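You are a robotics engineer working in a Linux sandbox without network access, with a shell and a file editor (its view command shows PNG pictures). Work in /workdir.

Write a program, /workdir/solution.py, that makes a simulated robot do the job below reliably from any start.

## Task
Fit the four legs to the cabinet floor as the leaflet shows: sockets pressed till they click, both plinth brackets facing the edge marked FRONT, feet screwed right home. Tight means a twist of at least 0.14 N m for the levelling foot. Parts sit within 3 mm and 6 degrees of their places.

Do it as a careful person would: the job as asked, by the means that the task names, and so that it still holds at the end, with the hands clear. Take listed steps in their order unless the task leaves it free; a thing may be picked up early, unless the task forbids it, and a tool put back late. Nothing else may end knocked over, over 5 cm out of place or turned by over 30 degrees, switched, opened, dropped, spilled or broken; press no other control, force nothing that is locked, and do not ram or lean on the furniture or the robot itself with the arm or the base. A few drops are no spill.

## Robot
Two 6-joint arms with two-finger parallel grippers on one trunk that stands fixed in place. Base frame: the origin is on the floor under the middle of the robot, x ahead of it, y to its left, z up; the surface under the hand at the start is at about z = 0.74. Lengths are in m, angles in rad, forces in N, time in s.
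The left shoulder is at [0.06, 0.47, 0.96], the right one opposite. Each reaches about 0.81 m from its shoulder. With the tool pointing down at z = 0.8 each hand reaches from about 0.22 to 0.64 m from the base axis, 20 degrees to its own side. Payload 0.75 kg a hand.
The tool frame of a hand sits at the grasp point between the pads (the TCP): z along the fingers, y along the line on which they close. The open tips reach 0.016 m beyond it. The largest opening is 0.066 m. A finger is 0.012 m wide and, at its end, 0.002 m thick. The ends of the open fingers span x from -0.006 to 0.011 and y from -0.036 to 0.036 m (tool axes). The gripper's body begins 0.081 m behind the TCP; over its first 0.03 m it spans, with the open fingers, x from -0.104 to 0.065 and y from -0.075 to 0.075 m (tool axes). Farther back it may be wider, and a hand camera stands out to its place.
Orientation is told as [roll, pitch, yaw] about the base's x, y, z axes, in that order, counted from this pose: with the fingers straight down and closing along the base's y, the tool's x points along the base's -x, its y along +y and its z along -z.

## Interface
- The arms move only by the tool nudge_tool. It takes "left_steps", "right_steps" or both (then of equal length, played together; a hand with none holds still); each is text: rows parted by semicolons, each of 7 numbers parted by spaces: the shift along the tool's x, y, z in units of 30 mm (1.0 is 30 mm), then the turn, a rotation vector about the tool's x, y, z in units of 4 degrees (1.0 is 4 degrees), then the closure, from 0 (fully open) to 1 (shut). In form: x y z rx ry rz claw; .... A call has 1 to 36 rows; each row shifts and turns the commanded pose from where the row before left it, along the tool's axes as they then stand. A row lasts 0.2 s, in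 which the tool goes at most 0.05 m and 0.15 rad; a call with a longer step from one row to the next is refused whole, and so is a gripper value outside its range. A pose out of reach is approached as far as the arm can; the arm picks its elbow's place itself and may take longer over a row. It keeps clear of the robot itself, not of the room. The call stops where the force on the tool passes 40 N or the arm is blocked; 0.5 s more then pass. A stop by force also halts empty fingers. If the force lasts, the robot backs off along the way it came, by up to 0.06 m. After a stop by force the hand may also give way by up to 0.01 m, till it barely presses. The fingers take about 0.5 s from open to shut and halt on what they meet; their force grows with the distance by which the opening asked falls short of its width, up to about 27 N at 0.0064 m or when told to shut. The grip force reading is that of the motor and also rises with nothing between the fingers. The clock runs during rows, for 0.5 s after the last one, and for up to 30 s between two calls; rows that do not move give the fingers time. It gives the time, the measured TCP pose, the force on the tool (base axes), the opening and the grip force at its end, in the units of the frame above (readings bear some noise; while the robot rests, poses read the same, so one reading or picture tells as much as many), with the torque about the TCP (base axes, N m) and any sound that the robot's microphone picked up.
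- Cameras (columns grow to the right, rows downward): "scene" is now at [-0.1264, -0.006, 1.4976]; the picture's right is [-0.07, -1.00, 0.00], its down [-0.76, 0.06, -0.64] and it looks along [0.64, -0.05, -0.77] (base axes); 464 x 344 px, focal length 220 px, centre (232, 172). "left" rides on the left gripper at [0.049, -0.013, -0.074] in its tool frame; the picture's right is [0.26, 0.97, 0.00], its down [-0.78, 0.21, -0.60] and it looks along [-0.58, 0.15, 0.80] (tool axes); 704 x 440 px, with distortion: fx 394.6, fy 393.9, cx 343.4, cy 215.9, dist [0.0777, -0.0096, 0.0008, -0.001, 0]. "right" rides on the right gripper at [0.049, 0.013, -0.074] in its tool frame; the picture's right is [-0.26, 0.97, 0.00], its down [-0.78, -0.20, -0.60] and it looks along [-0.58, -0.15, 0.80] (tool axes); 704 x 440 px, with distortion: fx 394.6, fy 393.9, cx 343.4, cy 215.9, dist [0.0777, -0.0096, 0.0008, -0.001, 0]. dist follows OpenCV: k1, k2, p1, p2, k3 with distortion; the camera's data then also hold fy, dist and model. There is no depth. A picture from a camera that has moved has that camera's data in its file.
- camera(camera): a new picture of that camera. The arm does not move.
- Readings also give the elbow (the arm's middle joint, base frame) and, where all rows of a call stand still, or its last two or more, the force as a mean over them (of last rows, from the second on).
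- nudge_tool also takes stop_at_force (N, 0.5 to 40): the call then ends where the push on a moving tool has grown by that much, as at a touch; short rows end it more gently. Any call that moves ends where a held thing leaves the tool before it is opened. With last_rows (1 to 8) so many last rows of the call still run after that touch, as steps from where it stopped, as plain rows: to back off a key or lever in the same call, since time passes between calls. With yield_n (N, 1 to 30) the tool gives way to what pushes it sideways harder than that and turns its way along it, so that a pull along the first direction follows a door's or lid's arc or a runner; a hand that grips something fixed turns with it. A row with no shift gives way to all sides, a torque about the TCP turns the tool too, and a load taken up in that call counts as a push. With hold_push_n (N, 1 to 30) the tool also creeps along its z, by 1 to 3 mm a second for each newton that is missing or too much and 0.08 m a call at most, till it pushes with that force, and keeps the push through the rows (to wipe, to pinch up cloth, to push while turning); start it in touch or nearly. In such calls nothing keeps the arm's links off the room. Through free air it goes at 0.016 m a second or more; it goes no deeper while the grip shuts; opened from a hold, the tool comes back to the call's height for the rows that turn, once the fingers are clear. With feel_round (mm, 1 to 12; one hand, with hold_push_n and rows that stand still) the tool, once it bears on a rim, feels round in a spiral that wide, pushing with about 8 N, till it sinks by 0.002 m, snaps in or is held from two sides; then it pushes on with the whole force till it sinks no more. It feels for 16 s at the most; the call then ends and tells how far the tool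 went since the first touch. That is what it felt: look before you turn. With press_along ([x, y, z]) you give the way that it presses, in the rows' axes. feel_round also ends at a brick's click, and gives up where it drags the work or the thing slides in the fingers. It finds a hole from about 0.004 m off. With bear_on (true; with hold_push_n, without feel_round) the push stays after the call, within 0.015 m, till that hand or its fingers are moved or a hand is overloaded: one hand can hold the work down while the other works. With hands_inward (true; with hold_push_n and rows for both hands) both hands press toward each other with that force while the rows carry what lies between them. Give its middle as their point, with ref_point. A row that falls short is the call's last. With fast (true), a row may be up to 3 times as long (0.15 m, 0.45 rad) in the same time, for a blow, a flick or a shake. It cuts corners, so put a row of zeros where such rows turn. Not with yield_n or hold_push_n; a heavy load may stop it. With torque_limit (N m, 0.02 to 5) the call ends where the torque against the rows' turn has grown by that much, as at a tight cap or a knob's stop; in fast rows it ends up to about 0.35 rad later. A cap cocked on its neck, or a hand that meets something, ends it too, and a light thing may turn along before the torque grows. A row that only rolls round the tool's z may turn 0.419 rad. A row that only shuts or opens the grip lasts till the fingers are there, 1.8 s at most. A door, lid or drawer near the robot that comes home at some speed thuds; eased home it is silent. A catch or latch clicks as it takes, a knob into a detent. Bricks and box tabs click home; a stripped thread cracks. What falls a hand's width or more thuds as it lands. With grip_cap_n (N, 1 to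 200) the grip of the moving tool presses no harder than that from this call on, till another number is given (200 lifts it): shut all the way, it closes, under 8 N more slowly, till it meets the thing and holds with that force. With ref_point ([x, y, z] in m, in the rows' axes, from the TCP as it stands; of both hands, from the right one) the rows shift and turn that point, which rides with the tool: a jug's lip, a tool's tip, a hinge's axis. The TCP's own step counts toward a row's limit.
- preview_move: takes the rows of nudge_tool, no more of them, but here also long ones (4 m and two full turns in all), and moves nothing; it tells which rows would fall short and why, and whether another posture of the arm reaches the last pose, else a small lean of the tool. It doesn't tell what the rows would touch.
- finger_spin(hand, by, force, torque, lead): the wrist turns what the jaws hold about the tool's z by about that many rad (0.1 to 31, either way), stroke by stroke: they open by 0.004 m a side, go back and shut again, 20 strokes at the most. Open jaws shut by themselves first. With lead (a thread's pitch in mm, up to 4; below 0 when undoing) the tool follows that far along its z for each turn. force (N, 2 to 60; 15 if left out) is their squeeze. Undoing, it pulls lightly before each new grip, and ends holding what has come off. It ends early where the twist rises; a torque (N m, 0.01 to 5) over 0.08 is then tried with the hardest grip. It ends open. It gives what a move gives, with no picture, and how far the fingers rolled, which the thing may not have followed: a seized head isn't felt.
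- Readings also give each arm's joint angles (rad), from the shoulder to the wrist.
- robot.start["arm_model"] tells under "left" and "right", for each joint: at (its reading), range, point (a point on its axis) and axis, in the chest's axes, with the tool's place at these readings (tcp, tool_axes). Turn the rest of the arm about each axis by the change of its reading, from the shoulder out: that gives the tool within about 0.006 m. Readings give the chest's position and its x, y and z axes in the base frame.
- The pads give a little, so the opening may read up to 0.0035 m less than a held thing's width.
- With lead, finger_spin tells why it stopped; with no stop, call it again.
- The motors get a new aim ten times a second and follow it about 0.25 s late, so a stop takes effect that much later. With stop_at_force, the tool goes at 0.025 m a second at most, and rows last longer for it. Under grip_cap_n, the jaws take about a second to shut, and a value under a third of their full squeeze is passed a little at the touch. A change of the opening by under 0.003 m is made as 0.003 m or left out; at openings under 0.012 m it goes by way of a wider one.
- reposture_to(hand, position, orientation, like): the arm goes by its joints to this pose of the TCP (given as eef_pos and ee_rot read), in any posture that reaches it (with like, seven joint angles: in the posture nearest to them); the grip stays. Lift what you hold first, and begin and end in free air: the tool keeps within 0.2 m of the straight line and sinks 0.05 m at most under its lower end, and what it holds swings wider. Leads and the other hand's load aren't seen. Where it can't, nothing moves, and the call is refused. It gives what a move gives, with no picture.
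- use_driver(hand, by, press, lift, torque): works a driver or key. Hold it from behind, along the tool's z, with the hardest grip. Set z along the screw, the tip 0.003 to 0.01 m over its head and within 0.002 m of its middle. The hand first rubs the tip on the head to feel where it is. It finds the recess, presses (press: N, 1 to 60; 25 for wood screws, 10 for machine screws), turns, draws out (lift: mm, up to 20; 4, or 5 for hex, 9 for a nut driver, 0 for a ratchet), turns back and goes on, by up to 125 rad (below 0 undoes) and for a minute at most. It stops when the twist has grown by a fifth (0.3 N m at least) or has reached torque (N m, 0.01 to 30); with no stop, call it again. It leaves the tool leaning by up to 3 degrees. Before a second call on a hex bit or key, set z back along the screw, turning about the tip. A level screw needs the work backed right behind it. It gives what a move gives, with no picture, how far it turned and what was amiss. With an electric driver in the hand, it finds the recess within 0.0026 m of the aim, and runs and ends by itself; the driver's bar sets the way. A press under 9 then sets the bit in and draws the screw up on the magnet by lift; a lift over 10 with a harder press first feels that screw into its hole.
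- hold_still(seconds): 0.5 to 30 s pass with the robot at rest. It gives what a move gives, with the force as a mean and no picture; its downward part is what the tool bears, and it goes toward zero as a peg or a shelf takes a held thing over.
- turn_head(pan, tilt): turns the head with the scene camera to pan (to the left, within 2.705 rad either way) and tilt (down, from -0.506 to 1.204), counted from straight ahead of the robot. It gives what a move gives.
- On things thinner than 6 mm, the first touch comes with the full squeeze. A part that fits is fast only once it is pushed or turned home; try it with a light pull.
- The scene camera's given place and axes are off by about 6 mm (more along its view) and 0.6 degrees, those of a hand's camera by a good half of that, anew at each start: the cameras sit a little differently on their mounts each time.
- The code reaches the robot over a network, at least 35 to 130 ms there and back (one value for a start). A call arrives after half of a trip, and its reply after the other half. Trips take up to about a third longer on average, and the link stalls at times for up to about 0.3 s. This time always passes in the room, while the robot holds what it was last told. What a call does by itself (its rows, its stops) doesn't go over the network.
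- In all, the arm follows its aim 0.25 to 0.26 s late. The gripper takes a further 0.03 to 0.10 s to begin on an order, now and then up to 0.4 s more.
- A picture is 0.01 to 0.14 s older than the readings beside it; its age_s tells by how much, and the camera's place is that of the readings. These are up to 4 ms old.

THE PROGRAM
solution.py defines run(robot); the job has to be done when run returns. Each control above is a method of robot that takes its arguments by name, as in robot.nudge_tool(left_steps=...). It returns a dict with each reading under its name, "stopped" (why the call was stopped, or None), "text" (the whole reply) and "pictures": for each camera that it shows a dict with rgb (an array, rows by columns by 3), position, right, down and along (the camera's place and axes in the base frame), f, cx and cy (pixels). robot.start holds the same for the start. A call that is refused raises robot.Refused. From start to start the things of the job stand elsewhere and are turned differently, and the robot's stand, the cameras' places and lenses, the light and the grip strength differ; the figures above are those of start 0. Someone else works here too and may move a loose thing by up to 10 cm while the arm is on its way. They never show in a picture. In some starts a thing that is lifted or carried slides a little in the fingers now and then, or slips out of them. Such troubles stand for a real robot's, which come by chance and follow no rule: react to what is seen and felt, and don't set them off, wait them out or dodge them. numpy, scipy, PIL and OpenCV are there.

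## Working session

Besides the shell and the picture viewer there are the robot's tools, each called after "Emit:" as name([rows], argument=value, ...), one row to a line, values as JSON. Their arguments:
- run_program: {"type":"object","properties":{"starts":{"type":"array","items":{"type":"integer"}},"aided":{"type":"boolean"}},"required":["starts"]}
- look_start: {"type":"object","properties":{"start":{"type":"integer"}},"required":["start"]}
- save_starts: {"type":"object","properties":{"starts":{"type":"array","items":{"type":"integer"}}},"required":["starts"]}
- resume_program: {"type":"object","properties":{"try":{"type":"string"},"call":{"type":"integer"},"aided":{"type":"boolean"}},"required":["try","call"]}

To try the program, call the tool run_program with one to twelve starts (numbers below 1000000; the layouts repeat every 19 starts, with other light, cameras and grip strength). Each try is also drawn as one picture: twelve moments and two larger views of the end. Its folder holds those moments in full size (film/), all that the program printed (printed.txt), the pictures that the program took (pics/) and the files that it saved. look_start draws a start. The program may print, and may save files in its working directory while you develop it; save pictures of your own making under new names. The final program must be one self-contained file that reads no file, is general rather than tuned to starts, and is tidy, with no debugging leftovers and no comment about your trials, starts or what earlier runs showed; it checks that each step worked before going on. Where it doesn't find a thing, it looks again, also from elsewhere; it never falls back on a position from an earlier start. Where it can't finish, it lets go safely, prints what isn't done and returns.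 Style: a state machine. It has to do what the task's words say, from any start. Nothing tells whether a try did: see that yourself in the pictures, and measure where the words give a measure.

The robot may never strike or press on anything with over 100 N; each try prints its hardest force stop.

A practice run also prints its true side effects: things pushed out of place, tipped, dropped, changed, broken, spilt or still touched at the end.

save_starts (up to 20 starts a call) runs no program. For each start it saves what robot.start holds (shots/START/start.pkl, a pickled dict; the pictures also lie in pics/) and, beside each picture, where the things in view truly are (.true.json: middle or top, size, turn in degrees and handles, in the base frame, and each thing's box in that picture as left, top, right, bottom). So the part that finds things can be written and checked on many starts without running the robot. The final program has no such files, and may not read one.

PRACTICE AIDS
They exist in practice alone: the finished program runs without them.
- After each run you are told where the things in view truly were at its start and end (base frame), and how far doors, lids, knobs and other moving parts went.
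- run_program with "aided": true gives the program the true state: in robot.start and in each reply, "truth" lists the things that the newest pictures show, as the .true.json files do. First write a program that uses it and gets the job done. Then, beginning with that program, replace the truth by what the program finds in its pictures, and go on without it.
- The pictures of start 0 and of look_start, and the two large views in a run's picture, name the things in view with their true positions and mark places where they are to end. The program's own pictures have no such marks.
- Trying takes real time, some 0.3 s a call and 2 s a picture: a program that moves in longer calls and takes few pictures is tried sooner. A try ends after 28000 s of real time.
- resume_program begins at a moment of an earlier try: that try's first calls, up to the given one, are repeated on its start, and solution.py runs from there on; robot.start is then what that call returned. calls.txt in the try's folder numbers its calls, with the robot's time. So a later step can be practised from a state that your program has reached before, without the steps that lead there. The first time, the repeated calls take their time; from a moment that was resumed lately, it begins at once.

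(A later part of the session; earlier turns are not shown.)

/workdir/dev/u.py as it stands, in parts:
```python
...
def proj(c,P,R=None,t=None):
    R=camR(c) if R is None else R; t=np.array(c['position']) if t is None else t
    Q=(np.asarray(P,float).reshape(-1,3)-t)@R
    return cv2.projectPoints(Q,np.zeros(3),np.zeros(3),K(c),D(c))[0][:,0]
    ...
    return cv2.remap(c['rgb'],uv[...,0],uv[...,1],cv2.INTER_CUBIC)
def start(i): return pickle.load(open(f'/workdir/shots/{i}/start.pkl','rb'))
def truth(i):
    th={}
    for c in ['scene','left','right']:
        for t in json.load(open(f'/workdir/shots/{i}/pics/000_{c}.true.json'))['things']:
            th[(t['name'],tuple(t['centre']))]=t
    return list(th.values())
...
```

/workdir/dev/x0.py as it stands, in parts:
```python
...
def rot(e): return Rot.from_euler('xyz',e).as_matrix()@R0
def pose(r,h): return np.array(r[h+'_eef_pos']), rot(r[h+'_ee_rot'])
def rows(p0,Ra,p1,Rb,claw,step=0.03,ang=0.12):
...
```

View /workdir/tmp/m.png

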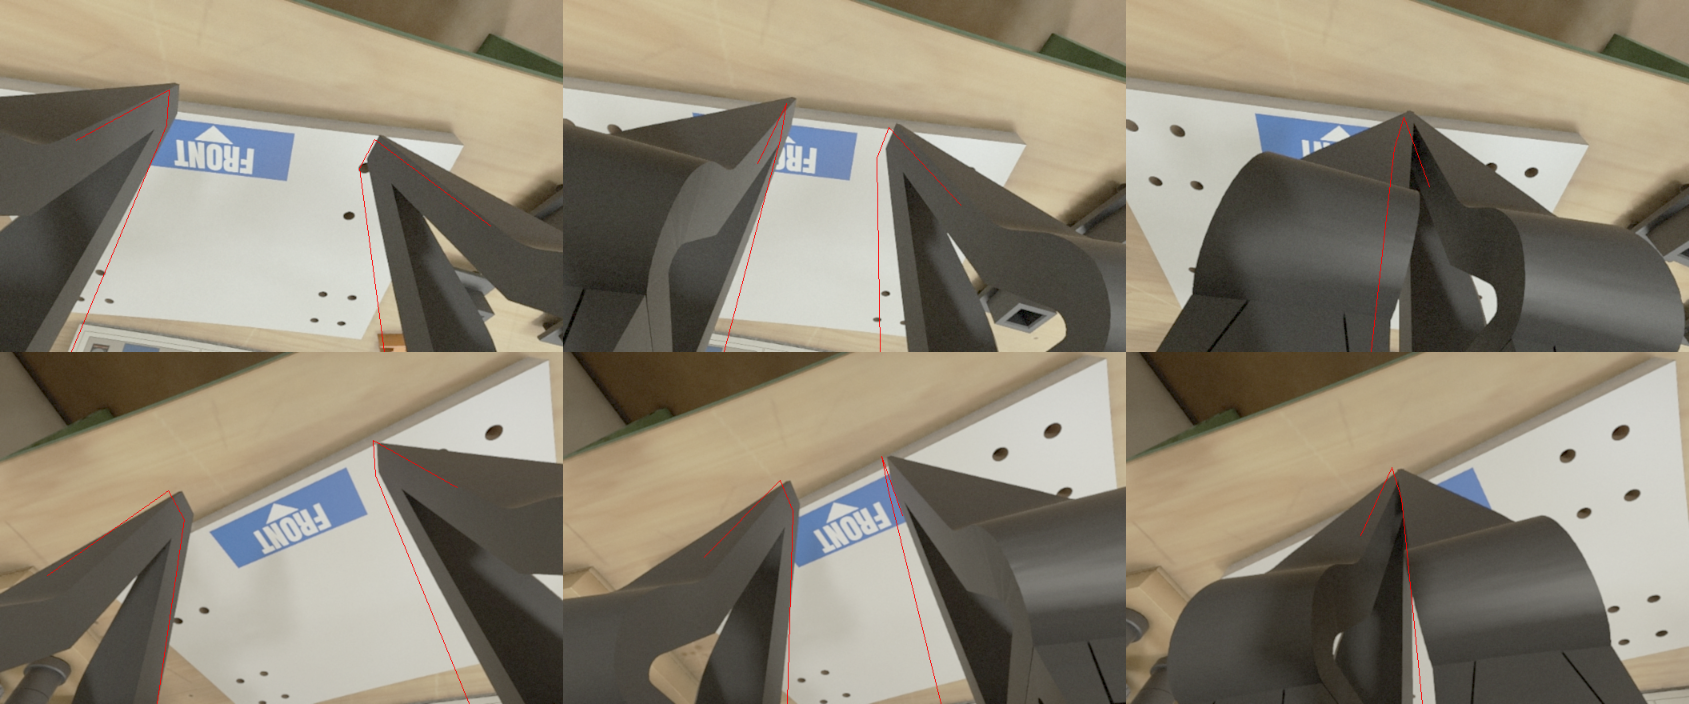

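```bash
mkdir -p /workdir/src; cd /workdir/src; cat > 10_geometry.py <<'EOF'
# ----------------------------------------------------------------------------
# Rigid-body helpers
# ----------------------------------------------------------------------------

DEG = np.pi / 180
UP = np.array([0.0, 0.0, 1.0])
TOOL_DOWN = np.diag([-1.0, 1.0, -1.0])


def unit(v):
    v = np.asarray(v, float)
    return v / np.maximum(np.linalg.norm(v, axis=-1, keepdims=True), 1e-12)


def wrap(angle, period=2 * np.pi):
    return (angle + period / 2) % period - period / 2


def exp_rot(vector):
    return cv2.Rodrigues(np.array(vector, float))[0]


def log_rot(matrix):
    return Rotation.from_matrix(matrix).as_rotvec()


def frame(position=(0, 0, 0), rotation=None):
    pose = np.eye(4)
    pose[:3, 3] = position
    if rotation is not None:
        pose[:3, :3] = rotation
    return pose


def upright(x=0.0, y=0.0, z=0.0, yaw=0.0):
    return frame((x, y, z), exp_rot((0, 0, yaw)))


def inverse(pose):
    return frame(-pose[:3, :3].T @ pose[:3, 3], pose[:3, :3].T)


def moved(pose, points):
    return np.asarray(points, float) @ pose[:3, :3].T + pose[:3, 3]


def shifted(pose, offset):
    """The pose shifted along the axes it is given in."""
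    return frame(pose[:3, 3] + offset, pose[:3, :3])


def nudged(pose, twist):
    """The pose shifted and turned along its own axes."""
    return pose @ frame(twist[:3], exp_rot(twist[3:]))


def gap(pose, other):
    """The twist that takes pose to other, in the axes of pose."""
    step = inverse(pose) @ other
    return np.r_[step[:3, 3], log_rot(step[:3, :3])]


def blend(pose, other, share):
    return nudged(pose, share * gap(pose, other))


def yaw_of(pose):
    return np.arctan2(pose[1, 0] - pose[0, 1], pose[0, 0] + pose[1, 1])


def lean_of(pose):
    return np.arccos(np.clip(pose[2, 2], -1, 1))


def levelled(pose, z=None):
    return upright(pose[0, 3], pose[1, 3], pose[2, 3] if z is None else z, yaw_of(pose))


def spread(shift, height, lean, turn):
    """Standard deviations of a pose: sideways and up in mm, lean and turn in degrees."""
    return np.array([shift / 1e3, shift / 1e3, height / 1e3, lean * DEG, lean * DEG, turn * DEG])


EOF
cat > 20_shapes.py <<'EOF'
# ----------------------------------------------------------------------------
# Edge models of the parts
# ----------------------------------------------------------------------------

class Shape:
    """Sampled edges of a thing, and the convex solids that can hide them.

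    An edge's side is +1 where the thing's own colour lies to the left of it, seen
    from above; otherwise the side is worked out from the silhouette."""

    def __init__(self, colour):
        self.colour = colour
        self.points, self.tangents, self.sides = [], [], []
        self.solids, self.barrels = [], []

    def edge(self, points, tangents, side=0):
        self.points.append(points)
        self.tangents.append(np.broadcast_to(unit(tangents), points.shape))
        self.sides.append(np.full(len(points), side))

    def line(self, a, b, count, side=0):
        a, b = np.array(a, float), np.array(b, float)
        self.edge(a + np.outer((np.arange(count) + 0.5) / count, b - a), b - a, side)

    def arc(self, radius, z, count, centre=(0, 0), span=(0, 2 * np.pi), side=0):
        a = span[0] + (span[1] - span[0]) * (np.arange(count) + 0.5) / count
        self.edge(np.c_[centre[0] + radius * np.cos(a), centre[1] + radius * np.sin(a), np.full(count, z)],
                  np.c_[-np.sin(a), np.cos(a), np.zeros(count)], side)

    def rectangle(self, xs, ys, z, counts, side=0):
        corners = [(xs[0], ys[0], z), (xs[1], ys[0], z), (xs[1], ys[1], z), (xs[0], ys[1], z)]
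        for i in range(4):
            self.line(corners[i], corners[(i + 1) % 4], counts[i % 2], side)

    def hull(self, corners):
        planes = np.unique(ConvexHull(corners).equations.round(7), axis=0)
        self.solids.append(planes)

    def prism(self, polygon, zs):
        self.hull([(x, y, z) for x, y in polygon for z in zs])

    def box(self, xs, ys, zs, counts):
        self.prism([(x, y) for x in xs for y in ys], zs)
        for z in zs:
            self.rectangle(xs, ys, z, counts)
        for x in xs:
            for y in ys:
                self.line((x, y, zs[0]), (x, y, zs[1]), counts[2])

    def cylinder(self, radius, zs, counts, centre=(0, 0), rims=(0, 1)):
        a = np.arange(32) * np.pi / 16
        self.prism(np.c_[centre[0] + radius * np.cos(a), centre[1] + radius * np.sin(a)], zs)
        for i in rims:
            self.arc(radius, zs[i], counts[0], centre)
        self.barrels.append((np.array(centre, float), radius, zs, counts[1]))

    def samples(self, eye):
        """All edge samples, with the outlines of the cylinders as seen from the eye."""
        extra = Shape(self.colour)
        for centre, radius, zs, count in self.barrels:
            offset = eye[:2] - centre
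            half = np.arccos(min(radius / np.linalg.norm(offset), 1.0))
            for a in np.arctan2(offset[1], offset[0]) + np.array([half, -half]):
                x, y = centre + radius * np.array([np.cos(a), np.sin(a)])
                extra.line((x, y, zs[0]), (x, y, zs[1]), count)
        return (np.vstack(self.points + extra.points), np.vstack(self.tangents + extra.tangents),
                np.concatenate(self.sides + extra.sides))

    def blocks(self, eye, points, length=1.0, margin=0.0):
        """Whether the sight lines from the eye to the points pass through the shape."""
        hit = np.zeros(len(points), bool)
        rays = points - eye
        for planes in self.solids:
            depth = planes[:, :3] @ eye + planes[:, 3] - margin
            rate = rays @ planes[:, :3].T
            rate[np.abs(rate) < 1e-12] = 1e-12
            cross = -depth / rate
            enter = np.where(rate < 0, cross, 0.0).max(1)
            leave = np.where(rate > 0, cross, length).min(1)
            hit |= np.maximum(enter, 0) < np.minimum(leave, length)
        return hit


EOF
cat > 30_vision.py <<'EOF'
# ----------------------------------------------------------------------------
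# Fitting the models to pictures
# ----------------------------------------------------------------------------

class Picture:
    """One camera picture. pose is where the camera is believed to be; screens are
    the shapes that stand in its view, as (shape, pose in the camera's frame, margin)."""

    def __init__(self, data):
        self.rgb = np.asarray(data["rgb"], np.float32)
        self.size = np.array(self.rgb.shape[1::-1])
        self.focal = np.array([data["f"], data.get("fy", data["f"])], float)
        self.centre = np.array([data["cx"], data["cy"]], float)
        self.dist = np.array(data.get("dist", np.zeros(5)), float)
        u, _, vt = np.linalg.svd(np.array([data["right"], data["down"], data["along"]], float).T)
        self.pose = frame(data["position"], u @ vt)
        self.screens = []
        self.channels = {}

    def pixels(self, points):
        """Pixels of points given in the camera's frame."""
        xy = np.clip(points[..., :2] / np.maximum(points[..., 2:], 1e-4), -1.5, 1.5)
        x, y = xy[..., 0], xy[..., 1]
        k1, k2, p1, p2, k3 = self.dist
        r2 = x * x + y * y
        gain = 1 + r2 * (k1 + r2 * (k2 + r2 * k3))
        return np.stack([x * gain + 2 * p1 * x * y + p2 * (r2 + 2 * x * x),
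                         y * gain + p1 * (r2 + 2 * y * y) + 2 * p2 * x * y], -1) * self.focal + self.centre

    def project(self, points):
        return self.pixels(moved(inverse(self.pose), points))

    def on_plane(self, pixels, z):
        """Where the sight lines of the pixels meet the level z."""
        matrix = np.array([[self.focal[0], 0, self.centre[0]], [0, self.focal[1], self.centre[1]], [0, 0, 1]])
        flat = cv2.undistortPoints(np.array(pixels, float).reshape(-1, 1, 2), matrix, self.dist)[:, 0]
        rays = np.c_[flat, np.ones(len(flat))] @ self.pose[:3, :3].T
        return self.pose[:3, 3] + rays * ((z - self.pose[2, 3]) / np.minimum(rays[:, 2], -1e-3))[:, None]

    def inside(self, pixels, border=3):
        return np.all((pixels >= border) & (pixels < self.size - border), -1)

    def channel(self, colour):
        """The picture in values in which things of that colour are low."""
        if colour not in self.channels:
            rgb = cv2.GaussianBlur(self.rgb, (0, 0), 0.8)
            r, g, b = rgb.transpose(2, 0, 1)
            if colour == "black":
                layers = [np.log(rgb.mean(2) + 25)]
            elif colour == "white":
                layers = [-np.log(np.minimum(r, b) + 60)]
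            elif colour == "orange":
                layers = [2.0 * np.log((g + 20) / (r + 20)), 0.4 * np.log(r + 25)]
            else:
                layers = [1.5 * np.log((r + 25) / (b + 25)), np.log(g + 25)]
            self.channels[colour] = [layer.astype(np.float32) for layer in layers]
        return self.channels[colour]

    def hidden(self, points):
        """Whether points in the camera's frame lie behind one of the screens."""
        hit = np.zeros(len(points), bool)
        for shape, pose, margin in self.screens:
            back = inverse(pose)
            hit |= shape.blocks(back[:3, 3], moved(back, points), margin=margin)
        return hit


class Outline:
    """The visible edge samples of a shape at a pose in the camera's frame."""

    def __init__(self, picture, shape, pose):
        eye = inverse(pose)[:3, 3]
        points, tangents, sides = shape.samples(eye)
        index = np.flatnonzero(picture.inside(picture.pixels(moved(pose, points))) & (moved(pose, points)[:, 2] > 0.01))
        index = index[~shape.blocks(eye, points[index], margin=-0.0002)]
        index = index[~picture.hidden(moved(pose, points[index]))]
        points, tangents, sides = points[index], tangents[index], sides[index].astype(float)
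        sight = points - eye
        left = unit(np.cross(tangents, sight)) * np.linalg.norm(sight, axis=1, keepdims=True) * 2 / picture.focal[0]
        covered = [shape.blocks(eye, points + way * left, length=9.0).astype(float) for way in (1, -1)]
        self.sides = np.where(sides != 0, sides, covered[0] - covered[1])
        self.index, self.points = index, points
        self.pixels = picture.pixels(moved(pose, points))
        self.along = unit(picture.pixels(moved(pose, points + 1e-4 * tangents)) - self.pixels)
        self.normals = np.c_[self.along[:, 1], -self.along[:, 0]]


def edge_strength(picture, colour, outline, reach):
    """How much of an edge there is at each whole step across each sample, from -reach to reach."""
    steps = np.arange(-reach - 2, reach + 3, dtype=np.float32)
    grid = (outline.pixels[:, None, None] + outline.normals[:, None, None] * steps[:, None]
            + outline.along[:, None, None] * np.array([-1.5, 0, 1.5])[:, None, None]).astype(np.float32)
    grid = grid.reshape(-1, len(steps), 2)
    slopes = []
    for layer in picture.channel(colour):
        profile = cv2.remap(layer, grid, None, cv2.INTER_LINEAR, borderMode=cv2.BORDER_REPLICATE)
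        profile = profile.reshape(-1, 3, len(steps)).mean(1)
        slopes.append((profile[:, 2:] - profile[:, :-2]) / 2)
    strength = np.sqrt(sum(slope ** 2 for slope in slopes))
    if colour != "grey":
        strength[slopes[0] * outline.sides[:, None] > 0] = 0
    return strength


def find_edges(picture, colour, outline, reach):
    """For each sample the offset to the likeliest edge across it, and that edge's weight."""
    strength = edge_strength(picture, colour, outline, reach)
    before, here, after = strength[:, :-2], strength[:, 1:-1], strength[:, 2:]
    steps = np.arange(-reach, reach + 1)
    merit = np.where((here >= before) & (here > after), here / (here + 0.04), 0) * np.exp(-0.5 * (steps / (0.8 * reach)) ** 2)
    pick = (np.arange(len(here)), merit.argmax(1))
    bend = np.minimum(before[pick] - 2 * here[pick] + after[pick], -1e-9)
    offsets = steps[pick[1]] + np.clip(0.5 * (before[pick] - after[pick]) / bend, -0.5, 0.5)
    return offsets, np.where(merit[pick] > 0, np.clip((here[pick] - 0.012) / 0.03, 0, 1), 0)


class Fit:
    """A fitted pose in the camera's frame. match is the share of the sure edges that were
    found, support their number, and information what the picture alone tells of the pose."""

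    def __init__(self, pose, match=0.0, support=0.0, information=np.zeros((6, 6))):
        self.pose, self.match, self.support, self.information = pose, match, support, information


def pose_slopes(picture, pose, points, normals):
    """Pixels of the points, and how they move across their edges with a twist of the pose."""
    pixels = picture.pixels(moved(pose, points))
    step = 1e-5
    rate = np.stack([np.sum((picture.pixels(moved(pose, points + step * axis)) - pixels) * normals, 1)
                     for axis in np.eye(3)], 1) / step
    return pixels, np.c_[rate, np.cross(points, rate)]


def refine(picture, shape, pose, sigma, prior=None, reaches=(8, 5, 3, 2)):
    """Pulls a pose in the camera's frame onto the picture's edges, held loosely to the prior."""
    prior = pose if prior is None else prior
    for reach in reaches:
        outline = Outline(picture, shape, pose)
        if len(outline.points) < 8:
            return Fit(pose)
        offsets, weights = find_edges(picture, shape.colour, outline, reach)
        targets = outline.pixels + outline.normals * offsets[:, None]
        for width in (0.7 * reach, 0.45 * reach, 0.3 * reach):
            pixels, slopes = pose_slopes(picture, pose, outline.points, outline.normals)
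            misses = np.sum((targets - pixels) * outline.normals, 1)
            trust = weights / (1 + (misses / max(width, 0.8)) ** 2) ** 2 / max(width, 0.8) ** 2
            information = slopes.T @ (slopes * trust[:, None])
            pull = slopes.T @ (trust * misses) - gap(prior, pose) / sigma ** 2
            pose = nudged(pose, np.linalg.solve(information + np.diag(sigma ** -2.0), pull))
    hits = weights * np.exp(-0.5 * (misses / 1.2) ** 2)
    sure = outline.sides != 0
    return Fit(pose, hits[sure].sum() / max(sure.sum(), 1), hits.sum(), information)


def slide(picture, shape, pose, reach, count=2):
    """The best few shifts in pixels of the shape's outline over the picture, as (merit, pose)."""
    outline = Outline(picture, shape, pose)
    if len(outline.points) < 8:
        return []
    key = (shape.colour, "slopes")
    if key not in picture.channels:
        soft = [cv2.GaussianBlur(layer, (0, 0), 1.5) for layer in picture.channel(shape.colour)]
        picture.channels[key] = np.array([np.gradient(layer)[::-1] for layer in soft]).transpose(2, 3, 0, 1)
    steps = np.arange(-reach, reach + 1, 2)
    shifts = np.stack(np.meshgrid(steps, steps), -1).reshape(-1, 2)
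    keep = slice(None, None, 1 + len(outline.points) // 160)
    at = np.clip(np.rint(outline.pixels[keep]).astype(int)[:, None] + shifts, 0, picture.size - 1)
    slopes = np.einsum("nsck,nk->nsc", picture.channels[key][at[..., 1], at[..., 0]], outline.normals[keep])
    strength = np.linalg.norm(slopes, axis=2)
    if shape.colour != "grey":
        strength[slopes[..., 0] * outline.sides[keep, None] > 0] = 0
    merit = (strength / (strength + 0.03)).mean(0) * (1 - 0.1 * np.sum(shifts ** 2, 1) / reach ** 2)
    middle = moved(pose, outline.points).mean(0)
    found = []
    for _ in range(count):
        best = merit.argmax()
        found.append((merit[best], shifted(pose, np.r_[shifts[best] / picture.focal * middle[2], 0])))
        merit[np.abs(shifts - shifts[best]).max(1) <= 8] = -1
    return found


def locate(picture, shape, pose, sigma, reach=0, yaws=(0.0,), tries=3):
    """Searches round a pose in the camera's frame, then refines the likeliest finds."""
    starts = [(np.inf, pose)] if len(yaws) == 1 else []
    if reach:
        for yaw in yaws:
            starts += slide(picture, shape, pose @ upright(yaw=yaw), reach)
    starts.sort(key=lambda start: -start[0])
    fits = [Fit(pose)]
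    for _, start in starts[:tries]:
        prior = pose @ upright(yaw=yaw_of(inverse(pose) @ start)) if len(yaws) > 1 else pose
        fits.append(refine(picture, shape, start, sigma, prior))
    return max(fits, key=lambda fit: fit.match * fit.support)


EOF
cd ..; cat > dev/lib.py <<'EOF'
import glob, os, sys, pickle, json, time
import numpy as np, cv2
from scipy.spatial import ConvexHull
from scipy.spatial.transform import Rotation
from scipy.optimize import least_squares
np.set_printoptions(precision=4,suppress=True,linewidth=170)
for _f in sorted(glob.glob('/workdir/src/[0-9]*.py')):
    exec(compile(open(_f).read(),_f,'exec'),globals())
def save(n,rgb): cv2.imwrite('/workdir/tmp/'+n,np.ascontiguousarray(rgb[...,::-1]))
def readpose(r,h): return frame(r[h+'_eef_pos'],Rotation.from_euler('xyz',r[h+'_ee_rot']).as_matrix()@TOOL_DOWN)
def draw(pic,items,scale=1,gamma=0.6,flip=True):
    im=(255*(pic.rgb/255.)**gamma).astype(np.uint8)
    im=cv2.resize(im,None,fx=scale,fy=scale,interpolation=cv2.INTER_CUBIC)
    for shape,pose,*col in items:
        o=Outline(pic,shape,pose)
        for p,s in zip(o.pixels,o.sides):
            q=(p+0.5)*scale-0.5
            cv2.circle(im,(int(q[0]*16),int(q[1]*16)),int(12*max(1,scale/2)),col[0] if col else ((255,0,0) if s else (0,255,255)),-1,cv2.LINE_AA,4)
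    return np.ascontiguousarray(im[::-1,::-1]) if flip else im
def sheet(ims,cols,name='m.png',labels=None):
    H=max(i.shape[0] for i in ims);W=max(i.shape[1] for i in ims)
    ims=[np.ascontiguousarray(np.pad(i,((0,H-i.shape[0]),(0,W-i.shape[1]),(0,0)))) for i in ims]
    if labels:
        for i,l in zip(ims,labels): cv2.putText(i,str(l),(4,14),0,0.5,(255,255,0),1)
    while len(ims)%cols: ims.append(ims[0]*0)
    save(name,np.vstack([np.hstack(ims[i:i+cols]) for i in range(0,len(ims),cols)]))
def start(i): return pickle.load(open(f'/workdir/shots/{i}/start.pkl','rb'))
def truth(i):
    th={}
    for c in ['scene','left','right']:
        for t in json.load(open(f'/workdir/shots/{i}/pics/000_{c}.true.json'))['things']:
            th[(t['name'],tuple(t['centre']))]=t
    return list(th.values())
def calibrate(build,params,free,views,sigma,iters=4,reach=3,pri=0.003):
    """views: list of [picture, pose]; fits the free params of build(params) with a pose per view."""
    params=dict(params); p0=dict(params)
    for it in range(iters):
        shape=build(**params); alt=[build(**{**params,k:params[k]+1e-5}) for k in free]
        H=np.eye(len(free))/pri**2; g=np.array([p0[k]-params[k] for k in free])/pri**2; rs=[]
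        for v in views:
            pic=v[0]; f=refine(pic,shape,v[1],sigma,reaches=(5,3,2) if it==0 else (3,2)); v[1]=pose=f.pose
            o=Outline(pic,shape,pose)
            if len(o.points)<8: continue
            off,w=find_edges(pic,shape.colour,o,reach)
            px,J=pose_slopes(pic,pose,o.points,o.normals)
            eye=inverse(pose)[:3,3]
            A=np.stack([np.sum((pic.pixels(moved(pose,a.samples(eye)[0][o.index]))-px)*o.normals,1)/1e-5 for a in alt],1)
            w=w/(1+(off/(0.5*reach))**2)**2
            Hjj=J.T@(J*w[:,None])+np.diag(sigma**-2.); Hja=J.T@(A*w[:,None])
            H+=A.T@(A*w[:,None])-Hja.T@np.linalg.solve(Hjj,Hja); g+=A.T@(w*off)-Hja.T@np.linalg.solve(Hjj,J.T@(w*off))
            rs.append(np.sqrt((w*off**2).sum()/w.sum()))
        d=np.linalg.solve(H,g)
        for k,x in zip(free,d): params[k]+=x
    sd=np.sqrt(np.diag(np.linalg.inv(H)))
    print('rms %.2f'%np.mean(rs),' '.join('%s=%.2f(%.2f)'%(k,params[k]*1e3,s*1e3) for k,s in zip(free,sd)))
    return params
EOF
cat > tmp/a.py <<'EOF'
import sys; sys.path.insert(0,'dev')
from lib import *
def board(lx=0.085,ly=0.136,hx=0.026,hy=0.016,hr=0.005,W=0.182,Dp=0.14,l0=-0.134,l1=-0.088,lw=0.064):
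    s=Shape('white')
    s.rectangle((-Dp,Dp),(-W,W),0,(40,50),1)
    s.rectangle((l0,l1),(-lw,lw),0,(8,20),-1)
    for a in (1,-1):
        for b in (1,-1):
            for c in (1,-1):
                for d in (1,-1): s.arc(hr,0,12,(a*lx+c*hx,b*ly+d*hy),side=-1)
    return s
def finger():
    s=Shape('black')
    s.hull([(x,y,0.016) for x in (-0.006,0.006) for y in (0,0.002)]+[(x,y,-0.06) for x in (-0.028,0.03) for y in (0,0.03)])
    return s
F=finger(); B=board()
views=[];out=[]
for run in ('007_start1','007_start5','007_start10'):
    L=pickle.load(open(f'runs/{run}/log.pkl','rb'))
    t=[t for t in L[0]['truth'] if t['name']=='cabinet floor'][0]
    TB=upright(*t['centre'][:2],0.758,(t['yaw']+90)*DEG)
    for i,l in enumerate(L):
        h=l['h']; pic=Picture(l['pic']); tool=readpose(l['r'],h); o=l['r'][h+'_opening']/2
        if o<0.03: continue
        m=inverse(pic.pose)@tool
        pic.screens=[(F,m@upright(0,o),0.004),(F,m@upright(0,-o,0,np.pi),0.004)]
        f=locate(pic,B,inverse(pic.pose)@TB,spread(20,10,4,4),reach=40)
        cam=TB@inverse(f.pose)
        e=gap(tool,cam@m)
        if run=='007_start1': print(i,h,'%.2f %.0f'%(f.match,f.support),e[:3]*1e3,e[3:]/DEG)
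        if f.match>0.5: views.append([pic,f.pose])
print(len(views))
p=calibrate(board,dict(lx=0.085,ly=0.136,hx=0.026,hy=0.016,hr=0.005,W=0.182,Dp=0.14,l0=-0.134,l1=-0.088,lw=0.064),['lx','ly','hx','hy','hr','Dp','l0','l1','lw'],views,spread(20,10,4,4))
B=board(**p)
sheet([draw(v[0],[(B,v[1])],0.8) for v in views[2:14:2]],2)
EOF
time python3 tmp/a.py
```

```text
0 left 0.87 134 [ 6.1292 -0.9854  6.7084] [ 3.8893 -0.2898 -2.1297]
1 right 0.83 141 [-2.3633  2.4461 10.577 ] [ 1.8125 -0.5807 -3.0007]
2 left 0.83 167 [  2.2258   1.1778 -26.5306] [4.7216 1.8731 0.1046]
3 left 0.81 176 [ 6.5732  1.2489 -3.5178] [ 3.7381  1.4517 -2.0649]
4 left 0.88 111 [ 3.4034 -0.4789 -5.5692] [ 3.4849  0.9498 -3.024 ]
5 left 0.83 54 [  9.6891   4.6133 -10.1609] [ 4.9843 -0.5887 -2.1858]
6 left 0.48 85 [-0.7454 11.0346 -3.9195] [ 4.0365 -2.156  -1.0185]
7 left 0.43 99 [-6.1456  7.4411  2.6345] [ 1.37   -3.7657 -1.5354]
8 left 0.72 145 [  2.1586   6.1585 -11.22  ] [ 0.1792 -2.4247 -1.684 ]
9 left 0.78 91 [ 0.5909 -0.8998 -2.4919] [ 3.9699 -0.2245 -1.9447]
10 left 0.57 60 [ 1.3471  0.4516 -1.9923] [ 3.9011 -0.6523 -1.7067]
11 left 0.81 130 [  6.149    1.7884 -13.6617] [ 3.5663  2.9143 -1.8982]
12 left 0.77 180 [ 2.2632  6.5912 -8.8858] [ 3.7186  3.8082 -1.49  ]
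13 left 0.79 74 [ 2.0483  2.7509 -8.6095] [ 3.2333  1.4748 -3.1319]
14 left 0.82 198 [ 1.7335 -2.5886  5.4289] [ 3.2947 -2.0468 -2.4473]
15 left 0.77 187 [ 3.2243 -1.3294 -2.1258] [ 1.9102 -2.9883 -2.6316]
16 left 0.88 76 [ 3.0287  2.1047 -4.433 ] [ 3.5627  0.2507 -2.9121]
17 left 0.89 98 [ 2.9949  0.3652 -3.802 ] [ 3.6086  0.6607 -2.8389]
18 left 0.89 90 [ 3.6403  0.2658 -3.6175] [ 3.6779  0.761  -2.9417]
19 left 0.89 103 [ 3.8393  0.2258 -3.839 ] [ 3.6515  0.7478 -2.9588]
20 left 0.88 100 [ 3.3021  0.0364 -3.2084] [ 3.607   0.592  -3.0323]
21 left 0.89 110 [ 3.9391 -0.0536 -4.1183] [ 3.5457  0.8566 -3.0316]
22 left 0.88 102 [ 3.5986 -0.0454 -4.14  ] [ 3.6134  0.7145 -3.04  ]
23 left 0.90 90 [ 3.589   0.1449 -3.7249] [ 3.6488  0.7096 -2.9505]
24 left 0.83 87 [ 1.9835  1.5707 -0.148 ] [ 3.5377 -0.1416 -2.7333]
25 left 0.91 94 [ 3.7638  0.0151 -4.0356] [ 3.682   0.8598 -2.9944]
30 left 0.82 139 [  6.7927  -0.8972 -19.2071] [ 3.4516  3.4705 -2.0439]
31 right 0.84 185 [-6.596  -1.7323  2.8683] [ 1.1849  1.1563 -2.5763]
32 right 0.85 178 [-4.2432 -1.6111  9.0559] [ 1.3443 -0.1684 -3.2514]
33 right 0.85 114 [-5.7181 -2.0988  9.3202] [ 0.4296 -0.6412 -3.3989]
34 right 0.82 56 [-3.0119 -3.6244  8.8324] [ 0.7186 -0.9551 -3.3035]
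35 right 0.60 74 [-2.0057 -1.6676  6.3531] [ 0.8231  0.8659 -3.0434]
36 right 0.56 154 [-3.5516 -5.7856 -0.2388] [-0.0981  2.317  -3.5666]
37 right 0.59 107 [7.447  0.9929 1.195 ] [-0.7351  0.8293 -2.8534]
38 right 0.93 84 [-5.4621 -2.1633  9.3533] [ 1.2729 -0.5369 -3.5266]
39 right 0.71 60 [-7.6333 -1.6058  6.6805] [ 0.8888  0.2425 -3.3304]
40 right 0.81 122 [-6.2011 -1.0142  4.2473] [ 1.1846  0.3423 -3.1345]
41 right 0.83 158 [-6.2778 -1.7797  4.3858] [ 0.1167 -0.2355 -3.5116]
42 right 0.64 64 [-7.527   1.4868  4.0016] [ 2.0157  0.8934 -2.0452]
43 right 0.80 150 [-6.1399  0.4855  8.8554] [ 1.2631  0.2957 -2.942 ]
44 right 0.85 190 [-3.5064 -0.2853  6.9441] [ 0.465   1.251  -3.0019]
45 right 0.93 61 [-3.5166 -3.7347  7.7344] [ 0.9383 -0.1167 -4.0685]
46 right 0.85 112 [-6.935  -1.9473  9.3113] [ 0.3039 -0.8446 -3.4818]
47 right 0.87 96 [-5.9153 -2.7752 10.3223] [ 0.2391 -0.6848 -3.4667]
48 right 0.86 113 [-5.9492 -2.3553 10.184 ] [ 0.3782 -0.6985 -3.4054]
49 right 0.86 124 [-5.3756 -3.022   9.5111] [ 0.262  -0.6544 -3.4494]
50 right 0.86 102 [-5.9259 -2.9385  9.9699] [ 0.0842 -0.6742 -3.4547]
51 right 0.86 116 [-5.3676 -2.6638  9.7705] [ 0.2979 -0.6647 -3.4563]
52 right 0.87 91 [-5.7085 -2.6844 10.3177] [ 0.1569 -0.8212 -3.4599]
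53 right 0.85 93 [-6.2602 -2.8657 10.4441] [-0.1561 -0.7115 -3.4923]
54 right 0.87 93 [-5.7635 -2.5859 10.3958] [ 0.1394 -0.7221 -3.4385]
59 right 0.82 126 [-5.8806  0.4704 -1.1603] [ 1.0695  0.995  -3.0679]
145
rms 0.26 lx=84.84(0.04) ly=134.78(0.02) hx=25.95(0.02) hy=15.98(0.01) hr=4.64(0.01) Dp=139.99(0.05) l0=-133.90(0.06) l1=-89.54(0.05) lw=59.62(0.04)
real	0m13.412s
user	0m10.623s
sys	0m1.756s
```

```bash
cd /workdir; cat >> tmp/a.py <<'EOF'
pickle.dump(p,open('tmp/boardp.pkl','wb'))
EOF
cat > dev/old.py <<'EOF'
from lib import *
def board0(lx=0.085,ly=0.135,hx=0.026,hy=0.016,hr=0.0047,W=0.182,Dp=0.14,l0=-0.134,l1=-0.0895,lw=0.0597):
    s=Shape('white')
    s.rectangle((-Dp,Dp),(-W,W),0,(40,50),1)
    s.rectangle((l0,l1),(-lw,lw),0,(8,20),-1)
    for a in (1,-1):
        for b in (1,-1):
            for c in (1,-1):
                for d in (1,-1): s.arc(hr,0,12,(a*lx+c*hx,b*ly+d*hy),side=-1)
    return s
def finger0():
    s=Shape('black')
    s.hull([(x,y,0.016) for x in (-0.006,0.006) for y in (0,0.002)]+[(x,y,-0.06) for x in (-0.028,0.03) for y in (0,0.03)])
    return s
class Kin:
    def __init__(s,m):
        J=[0,1,3,4,5,6]
        s.at=np.array(m['at'])[J]; s.pt=np.array(m['point'])[J]+[0,0,0.96]; s.ax=unit(np.array(m['axis'])[J])
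        R=np.array(m['tool_axes']).T; u,_,vt=np.linalg.svd(R)
        s.T=frame(np.array(m['tcp'])+[0,0,0.96],u@vt)
    def fk(s,q,all=False):
        T=np.eye(4); P=[];A=[]
        for j in range(6):
            P.append(moved(T,s.pt[j]));A.append(T[:3,:3]@s.ax[j])
            R=exp_rot(s.ax[j]*(q[j]-s.at[j])); T=T@frame(s.pt[j]-R@s.pt[j],R)
        return (T@s.T,np.array(P),np.array(A)) if all else T@s.T
    def jac(s,q):
        T,P,A=s.fk(q,True); return np.vstack([np.cross(A,T[:3,3]-P).T,A.T])
def q_of(r,h): return np.array(r[h+'_joint angles'])[[0,1,3,4,5,6]]
EOF
cat > tmp/b.py <<'EOF'
import sys; sys.path.insert(0,'dev')
from old import *
F=finger0(); B=board0(); data={}
for run,si in (('007_start1',1),('007_start5',5),('007_start10',10)):
    L=pickle.load(open(f'runs/{run}/log.pkl','rb')); st=start(si)
    t=[t for t in L[0]['truth'] if t['name']=='cabinet floor'][0]
    TB=upright(*t['centre'][:2],0.758,(t['yaw']+90)*DEG)
    for i,l in enumerate(L):
        h=l['h']; pic=Picture(l['pic']); tool=readpose(l['r'],h); o=l['r'][h+'_opening']/2
        if o<0.03: continue
        m=inverse(pic.pose)@tool
        pic.screens=[(F,m@upright(0,o),0.004),(F,m@upright(0,-o,0,np.pi),0.004)]
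        f=locate(pic,B,inverse(pic.pose)@TB,spread(30,30,6,6),reach=40)
        f=refine(pic,B,f.pose,spread(30,30,6,6),reaches=(3,2))
        k=Kin(st['arm_model'][h]); q=q_of(l['r'],h)
        e=gap(tool,k.fk(q))
        if si==1 and i in(0,2,5,8,13,35): print(i,'fk err',e[:3]*1e3,e[3:]/DEG,q)
        if f.match>0.55: data.setdefault((si,h),[]).append(dict(i=i,q=q,tool=tool,cam=pic.pose,fit=f.pose,info=f.information,TB=TB,F=np.r_[l['r'][h+'_wrist_force'],l['r'][h+'_ft_torque']]))
pickle.dump(data,open('tmp/caldata.pkl','wb'))
EOF
python3 tmp/b.py; cat > tmp/c.py <<'EOF'
import sys; sys.path.insert(0,'dev')
from old import *
data=pickle.load(open('tmp/caldata.pkl','rb'))
for (si,h),D in data.items():
    k=Kin(start(si)['arm_model'][h])
    print(si,h)
    if si!=1 and h=='right': continue
    for d in D[:17]:
        true=d['TB']@inverse(d['fit'])@inverse(d['cam'])@d['tool']
        dp=true[:3,3]-d['tool'][:3,3]; dr=log_rot(true[:3,:3]@d['tool'][:3,:3].T)
        dq=np.linalg.solve(k.jac(d['q']),np.r_[dp,dr])
        if si==1 or si==5: print('%2d'%d['i'],d['q'].round(2),(dp*1e3).round(1),(dr/DEG).round(1),(dq/DEG).round(1))
EOF
python3 tmp/c.py
```

```text
0 fk err [ 0.25   -0.0071  0.3885] [-0.0738  0.058  -0.0562] [0.712 0.166 1.606 0.    1.393 0.71 ]
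2 fk err [ 0.0883  0.2395 -0.6989] [ 0.0869 -0.0217 -0.0386] [0.929 0.972 0.244 0.129 2.04  0.801]
5 fk err [ 0.3403 -0.0959 -0.3247] [0.011  0.0431 0.0038] [ 0.859  0.611  1.459 -0.002  1.061  0.37 ]
8 fk err [ 0.0011  0.1278 -0.0734] [ 0.0266 -0.0484  0.076 ] [ 0.627  0.86   0.808 -0.002  1.47  -1.574]
13 fk err [ 0.2583 -0.1159 -0.2644] [-0.0531 -0.0115 -0.0049] [ 0.883  0.812  0.951 -0.026  1.079  0.887]
35 fk err [ 0.1067 -0.2354  0.5279] [0.013  0.0083 0.0129] [ 0.735  0.702  1.185 -0.002  1.253 -0.269]
1 left
 0 [0.71 0.17 1.61 0.   1.39 0.71] [-5.5 -2.7  5.8] [-3.5  1.1  2.4] [-0.9 -1.6  1.   3.4 -0.9  0.8]
 2 [0.93 0.97 0.24 0.13 2.04 0.8 ] [-3.  -3.5 15.8] [-4.   1.   1.1] [-0.7 -9.5 15.9  3.1 -9.1  0.3]
 3 [0.83 0.58 1.24 0.01 1.36 0.82] [-6.8 -2.1  6.3] [-3.1  1.7  2.5] [-0.6 -1.8  1.9  3.5 -1.2  1. ]
 4 [0.83 0.49 1.64 0.   1.   0.84] [-4.7 -2.7  8. ] [-3.2  1.3  3.3] [-0.7 -1.8  1.4  3.6 -1.1  0.7]
 5 [ 0.86  0.61  1.46 -0.    1.06  0.37] [-6.3 -0.1  6.7] [-3.   1.2  3.4] [-0.6 -2.2  2.6  3.3 -1.9  1.2]
 6 [ 0.74  0.71  1.17  0.    1.26 -0.27] [-5.4  2.5  6.8] [-3.3  1.1  2.8] [-1.  -2.8  3.7  3.3 -2.4  0.8]
 8 [ 0.63  0.86  0.81 -0.    1.47 -1.57] [1.3 5.1 6.1] [-3.4  0.7  2.3] [-1.6 -2.5  3.5  3.2 -2.5  0.4]
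 9 [0.62 0.91 0.85 0.   1.38 0.6 ] [-3.6 -2.7  7.5] [-3.8  0.5  2.3] [-0.8 -2.7  3.8  3.5 -2.9  0.9]
10 [0.66 0.84 1.17 0.   1.16 0.67] [-4.  -2.7  7.5] [-3.8  0.6  2.8] [-0.8 -2.4  3.   3.8 -2.5  0.4]
11 [ 0.98  0.86  0.84 -0.01  1.42  0.98] [-6.7 -1.4  7.6] [-3.3  2.   2.2] [-0.6 -2.8  3.8  3.5 -2.6  1.2]
12 [ 0.96  0.82  0.87 -0.    1.47  1.45] [-4.9 -4.6  8.4] [-3.4  1.8  2.2] [-0.6 -1.8  1.7  3.5 -1.6  1.2]
13 [ 0.88  0.81  0.95 -0.03  1.08  0.89] [-5.9  3.5  0.8] [-3.9  0.7  2. ] [-0.6 -3.9  7.7  2.7 -6.4  1.2]
14 [0.78 0.2  1.7  0.02 1.35 0.18] [-5.1 -1.6  5.8] [-3.4  1.1  2.9] [-1.1 -1.8  1.3  3.5 -1.1  0.7]
15 [ 0.51  0.33  1.48 -0.    1.33 -0.59] [-7.5 -4.4  7.6] [-1.4 -0.3  3. ] [ 0.5 -1.8  1.3  1.1 -0.4  3.2]
16 [ 0.68  0.88  0.95 -0.12  1.02  0.7 ] [-6.1 -0.5  7.1] [-3.9  1.3  2.3] [-0.6 -2.7  3.8  3.5 -2.4  1.2]
17 [ 0.84  0.5   1.64 -0.01  1.    0.84] [-4.6 -2.2  6.4] [-3.2  1.   3.2] [-0.7 -1.8  1.8  3.4 -1.7  0.7]
18 [ 0.86  0.48  1.68 -0.    0.98  0.86] [-5.4 -2.4  6.5] [-3.3  1.1  3.3] [-0.6 -1.9  1.8  3.6 -1.7  0.7]
1 right
 1 [0.73 0.24 1.51 0.   1.42 0.73] [ 3.7  0.3 -7.6] [-1.3 -0.   3.1] [ 0.2  1.4 -0.5 -1.1 -0.  -2.8]
31 [0.94 0.97 0.28 0.13 2.05 0.8 ] [ 4.5 -0.7 -8.9] [-1.   0.3  2.8] [ -0.2   7.4 -12.9  -0.4   6.8  -2.3]
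32 [0.83 0.58 1.21 0.01 1.36 0.82] [ 4.8 -0.5 -6.9] [-1.4  0.2  3.2] [-0.1  1.9 -1.9 -0.8  1.2 -3.1]
33 [0.83 0.48 1.63 0.   1.03 0.83] [ 5.  -0.3 -5.5] [-1.3  0.1  3.4] [-0.1  1.6 -1.6 -1.   1.  -3. ]
34 [ 0.85  0.61  1.48 -0.    1.04  0.38] [ 4.6  0.4 -6.3] [-1.5 -0.2  3.2] [ 0.1  1.8 -1.9 -1.2  1.1 -2.6]
35 [ 0.74  0.7   1.18 -0.    1.25 -0.27] [ 3.1  2.2 -6.2] [-1.4 -0.   3.1] [ 0.4  1.9 -2.3 -1.1  1.3 -2.4]
36 [ 0.63  0.76  0.93 -0.    1.46 -0.87] [ 1.6  2.9 -6.3] [-1.4 -0.2  3.1] [ 0.6  1.7 -1.9 -1.2  0.9 -2.3]
37 [ 0.63  0.86  0.82  0.    1.46 -1.58] [-0.4  2.9 -6.4] [-1.2 -0.2  2.9] [ 0.7  1.3 -1.2 -1.1  0.4 -2.1]
38 [0.62 0.91 0.84 0.   1.38 0.6 ] [ 5.2 -0.8 -6.3] [-1.3  0.1  3.4] [-0.   2.5 -3.5 -1.   2.  -3.2]
39 [0.66 0.85 1.17 0.   1.15 0.66] [ 5.6 -0.9 -5.6] [-1.2  0.2  3.4] [-0.1  2.  -2.7 -1.   1.7 -3.1]
40 [ 0.98  0.86  0.85 -0.01  1.42  0.98] [ 6.5 -0.9 -6.4] [-1.3 -0.   3.1] [-0.3  2.3 -3.1 -0.7  1.9 -3.4]
41 [ 0.95  0.83  0.84 -0.    1.49  1.44] [ 5.6 -1.7 -6.5] [-1.2 -0.   3.4] [-0.3  1.8 -2.1 -0.7  1.2 -3.6]
42 [ 0.89  0.83  0.95 -0.04  1.09  0.9 ] [ 6.5 -0.1 -5.6] [-2.  -0.5  2.7] [-0.2  2.4 -3.7 -0.8  2.5 -3. ]
43 [0.77 0.19 1.7  0.02 1.33 0.16] [ 4.2  3.4 -8.1] [-1.  -0.2  3.1] [ 0.5  1.8 -0.9 -1.1 -0.3 -2.2]
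44 [ 0.51  0.33  1.48  0.    1.33 -0.59] [ 1.6  3.1 -6.4] [-1.4  0.1  3. ] [ 0.8  1.4 -0.8 -1.2  0.3 -2. ]
45 [ 0.68  0.87  0.97 -0.12  1.02  0.7 ] [ 5.6 -1.4 -4.8] [-2.2  0.1  3.4] [-0.3  2.1 -3.3 -0.5  2.2 -4. ]
46 [ 0.83  0.5   1.64 -0.01  1.    0.84] [ 6.3 -0.4 -5.7] [-1.2 -0.2  3.5] [-0.2  1.6 -1.6 -1.1  0.7 -3.1]
5 left
 0 [1.04 0.16 1.35 0.   1.66 1.04] [-4.   2.5  0.5] [-2.2  4.3  0.6] [-2.1 -0.6  0.8  4.8  0.2 -1.2]
 2 [0.96 0.93 0.3  0.13 2.03 0.85] [1.3 4.2 4.5] [-2.9  3.4 -0.5] [-1.9 -5.2  9.8  4.3 -4.9 -1.6]
 3 [0.82 0.58 1.23 0.01 1.36 0.81] [-1.   2.7  1.9] [-3.1  3.6  2. ] [-2.  -0.5  0.6  4.8  0.2 -1.1]
 4 [ 0.83  0.49  1.63 -0.    1.03  0.83] [0.9 3.6 0.8] [-2.8  3.   3.5] [-2.2 -0.4  0.5  4.8 -0.1 -1.2]
 5 [ 0.86  0.61  1.46 -0.    1.06  0.37] [1.  5.2 0.5] [-2.7  3.   3.6] [-2.1 -0.7  1.1  4.6 -0.6 -0.8]
 6 [ 0.74  0.7   1.2   0.    1.25 -0.26] [-0.8  0.1  0.8] [-2.1  2.   3. ] [-1.1 -0.1  0.1  3.1  0.2  1. ]
 7 [ 0.63  0.75  0.95  0.    1.45 -0.87] [1.3 1.1 0.1] [-4.   2.3  1.9] [-1.9 -0.3  0.6  4.6 -0.7 -0.6]
 8 [ 0.62  0.88  0.78  0.    1.48 -1.58] [0.5 1.3 0.9] [-4.1  2.3  1.7] [-1.8 -0.8  1.3  4.7 -1.1 -0.5]
 9 [0.62 0.9  0.87 0.   1.37 0.61] [-0.3  5.3  1.4] [-3.5  3.4  1.7] [-2.1 -0.3  0.4  4.9  0.7 -1.3]
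10 [0.66 0.84 1.16 0.   1.16 0.66] [3.2 3.7 1.9] [-2.6  2.8  3. ] [-2.   0.3 -1.   4.2  1.3 -0.7]
11 [ 0.98  0.88  0.82 -0.01  1.44  0.98] [ 0.8  5.8 -0.3] [-2.4  4.1  1.8] [-2.1 -1.1  2.1  4.8 -0.7 -0.9]
12 [ 0.96  0.81  0.88 -0.    1.46  1.46] [-0.9  4.4  0.3] [-2.8  4.2  1.2] [-2.  -1.1  1.9  5.  -0.7 -1.3]
13 [ 0.88  0.81  0.96 -0.03  1.07  0.89] [1.9 6.8 1.2] [-2.7  3.7  2.2] [-1.9 -0.9  1.3  4.9 -0.2 -0.7]
14 [0.78 0.22 1.68 0.02 1.35 0.16] [-0.5 -2.  -0.9] [-3.1  2.8  2.8] [-1.9  0.1  0.   4.4 -0.3 -0.6]
15 [ 0.5   0.32  1.51  0.    1.32 -0.6 ] [ 0.  -0.5  0.2] [-4.   1.8  2.4] [-1.9 -0.2  0.3  4.5 -0.4 -0.7]
16 [ 0.68  0.87  0.97 -0.13  1.02  0.71] [ 1.8  8.2 -0.7] [-3.3  3.2  2.2] [-2.1 -0.5  0.7  5.1  0.  -1.3]
17 [ 0.83  0.5   1.63 -0.01  1.01  0.83] [0.4 4.  0.2] [-2.6  2.9  3.3] [-2.1 -0.4  0.6  4.6 -0.2 -1.2]
5 right
10 left
10 right
```

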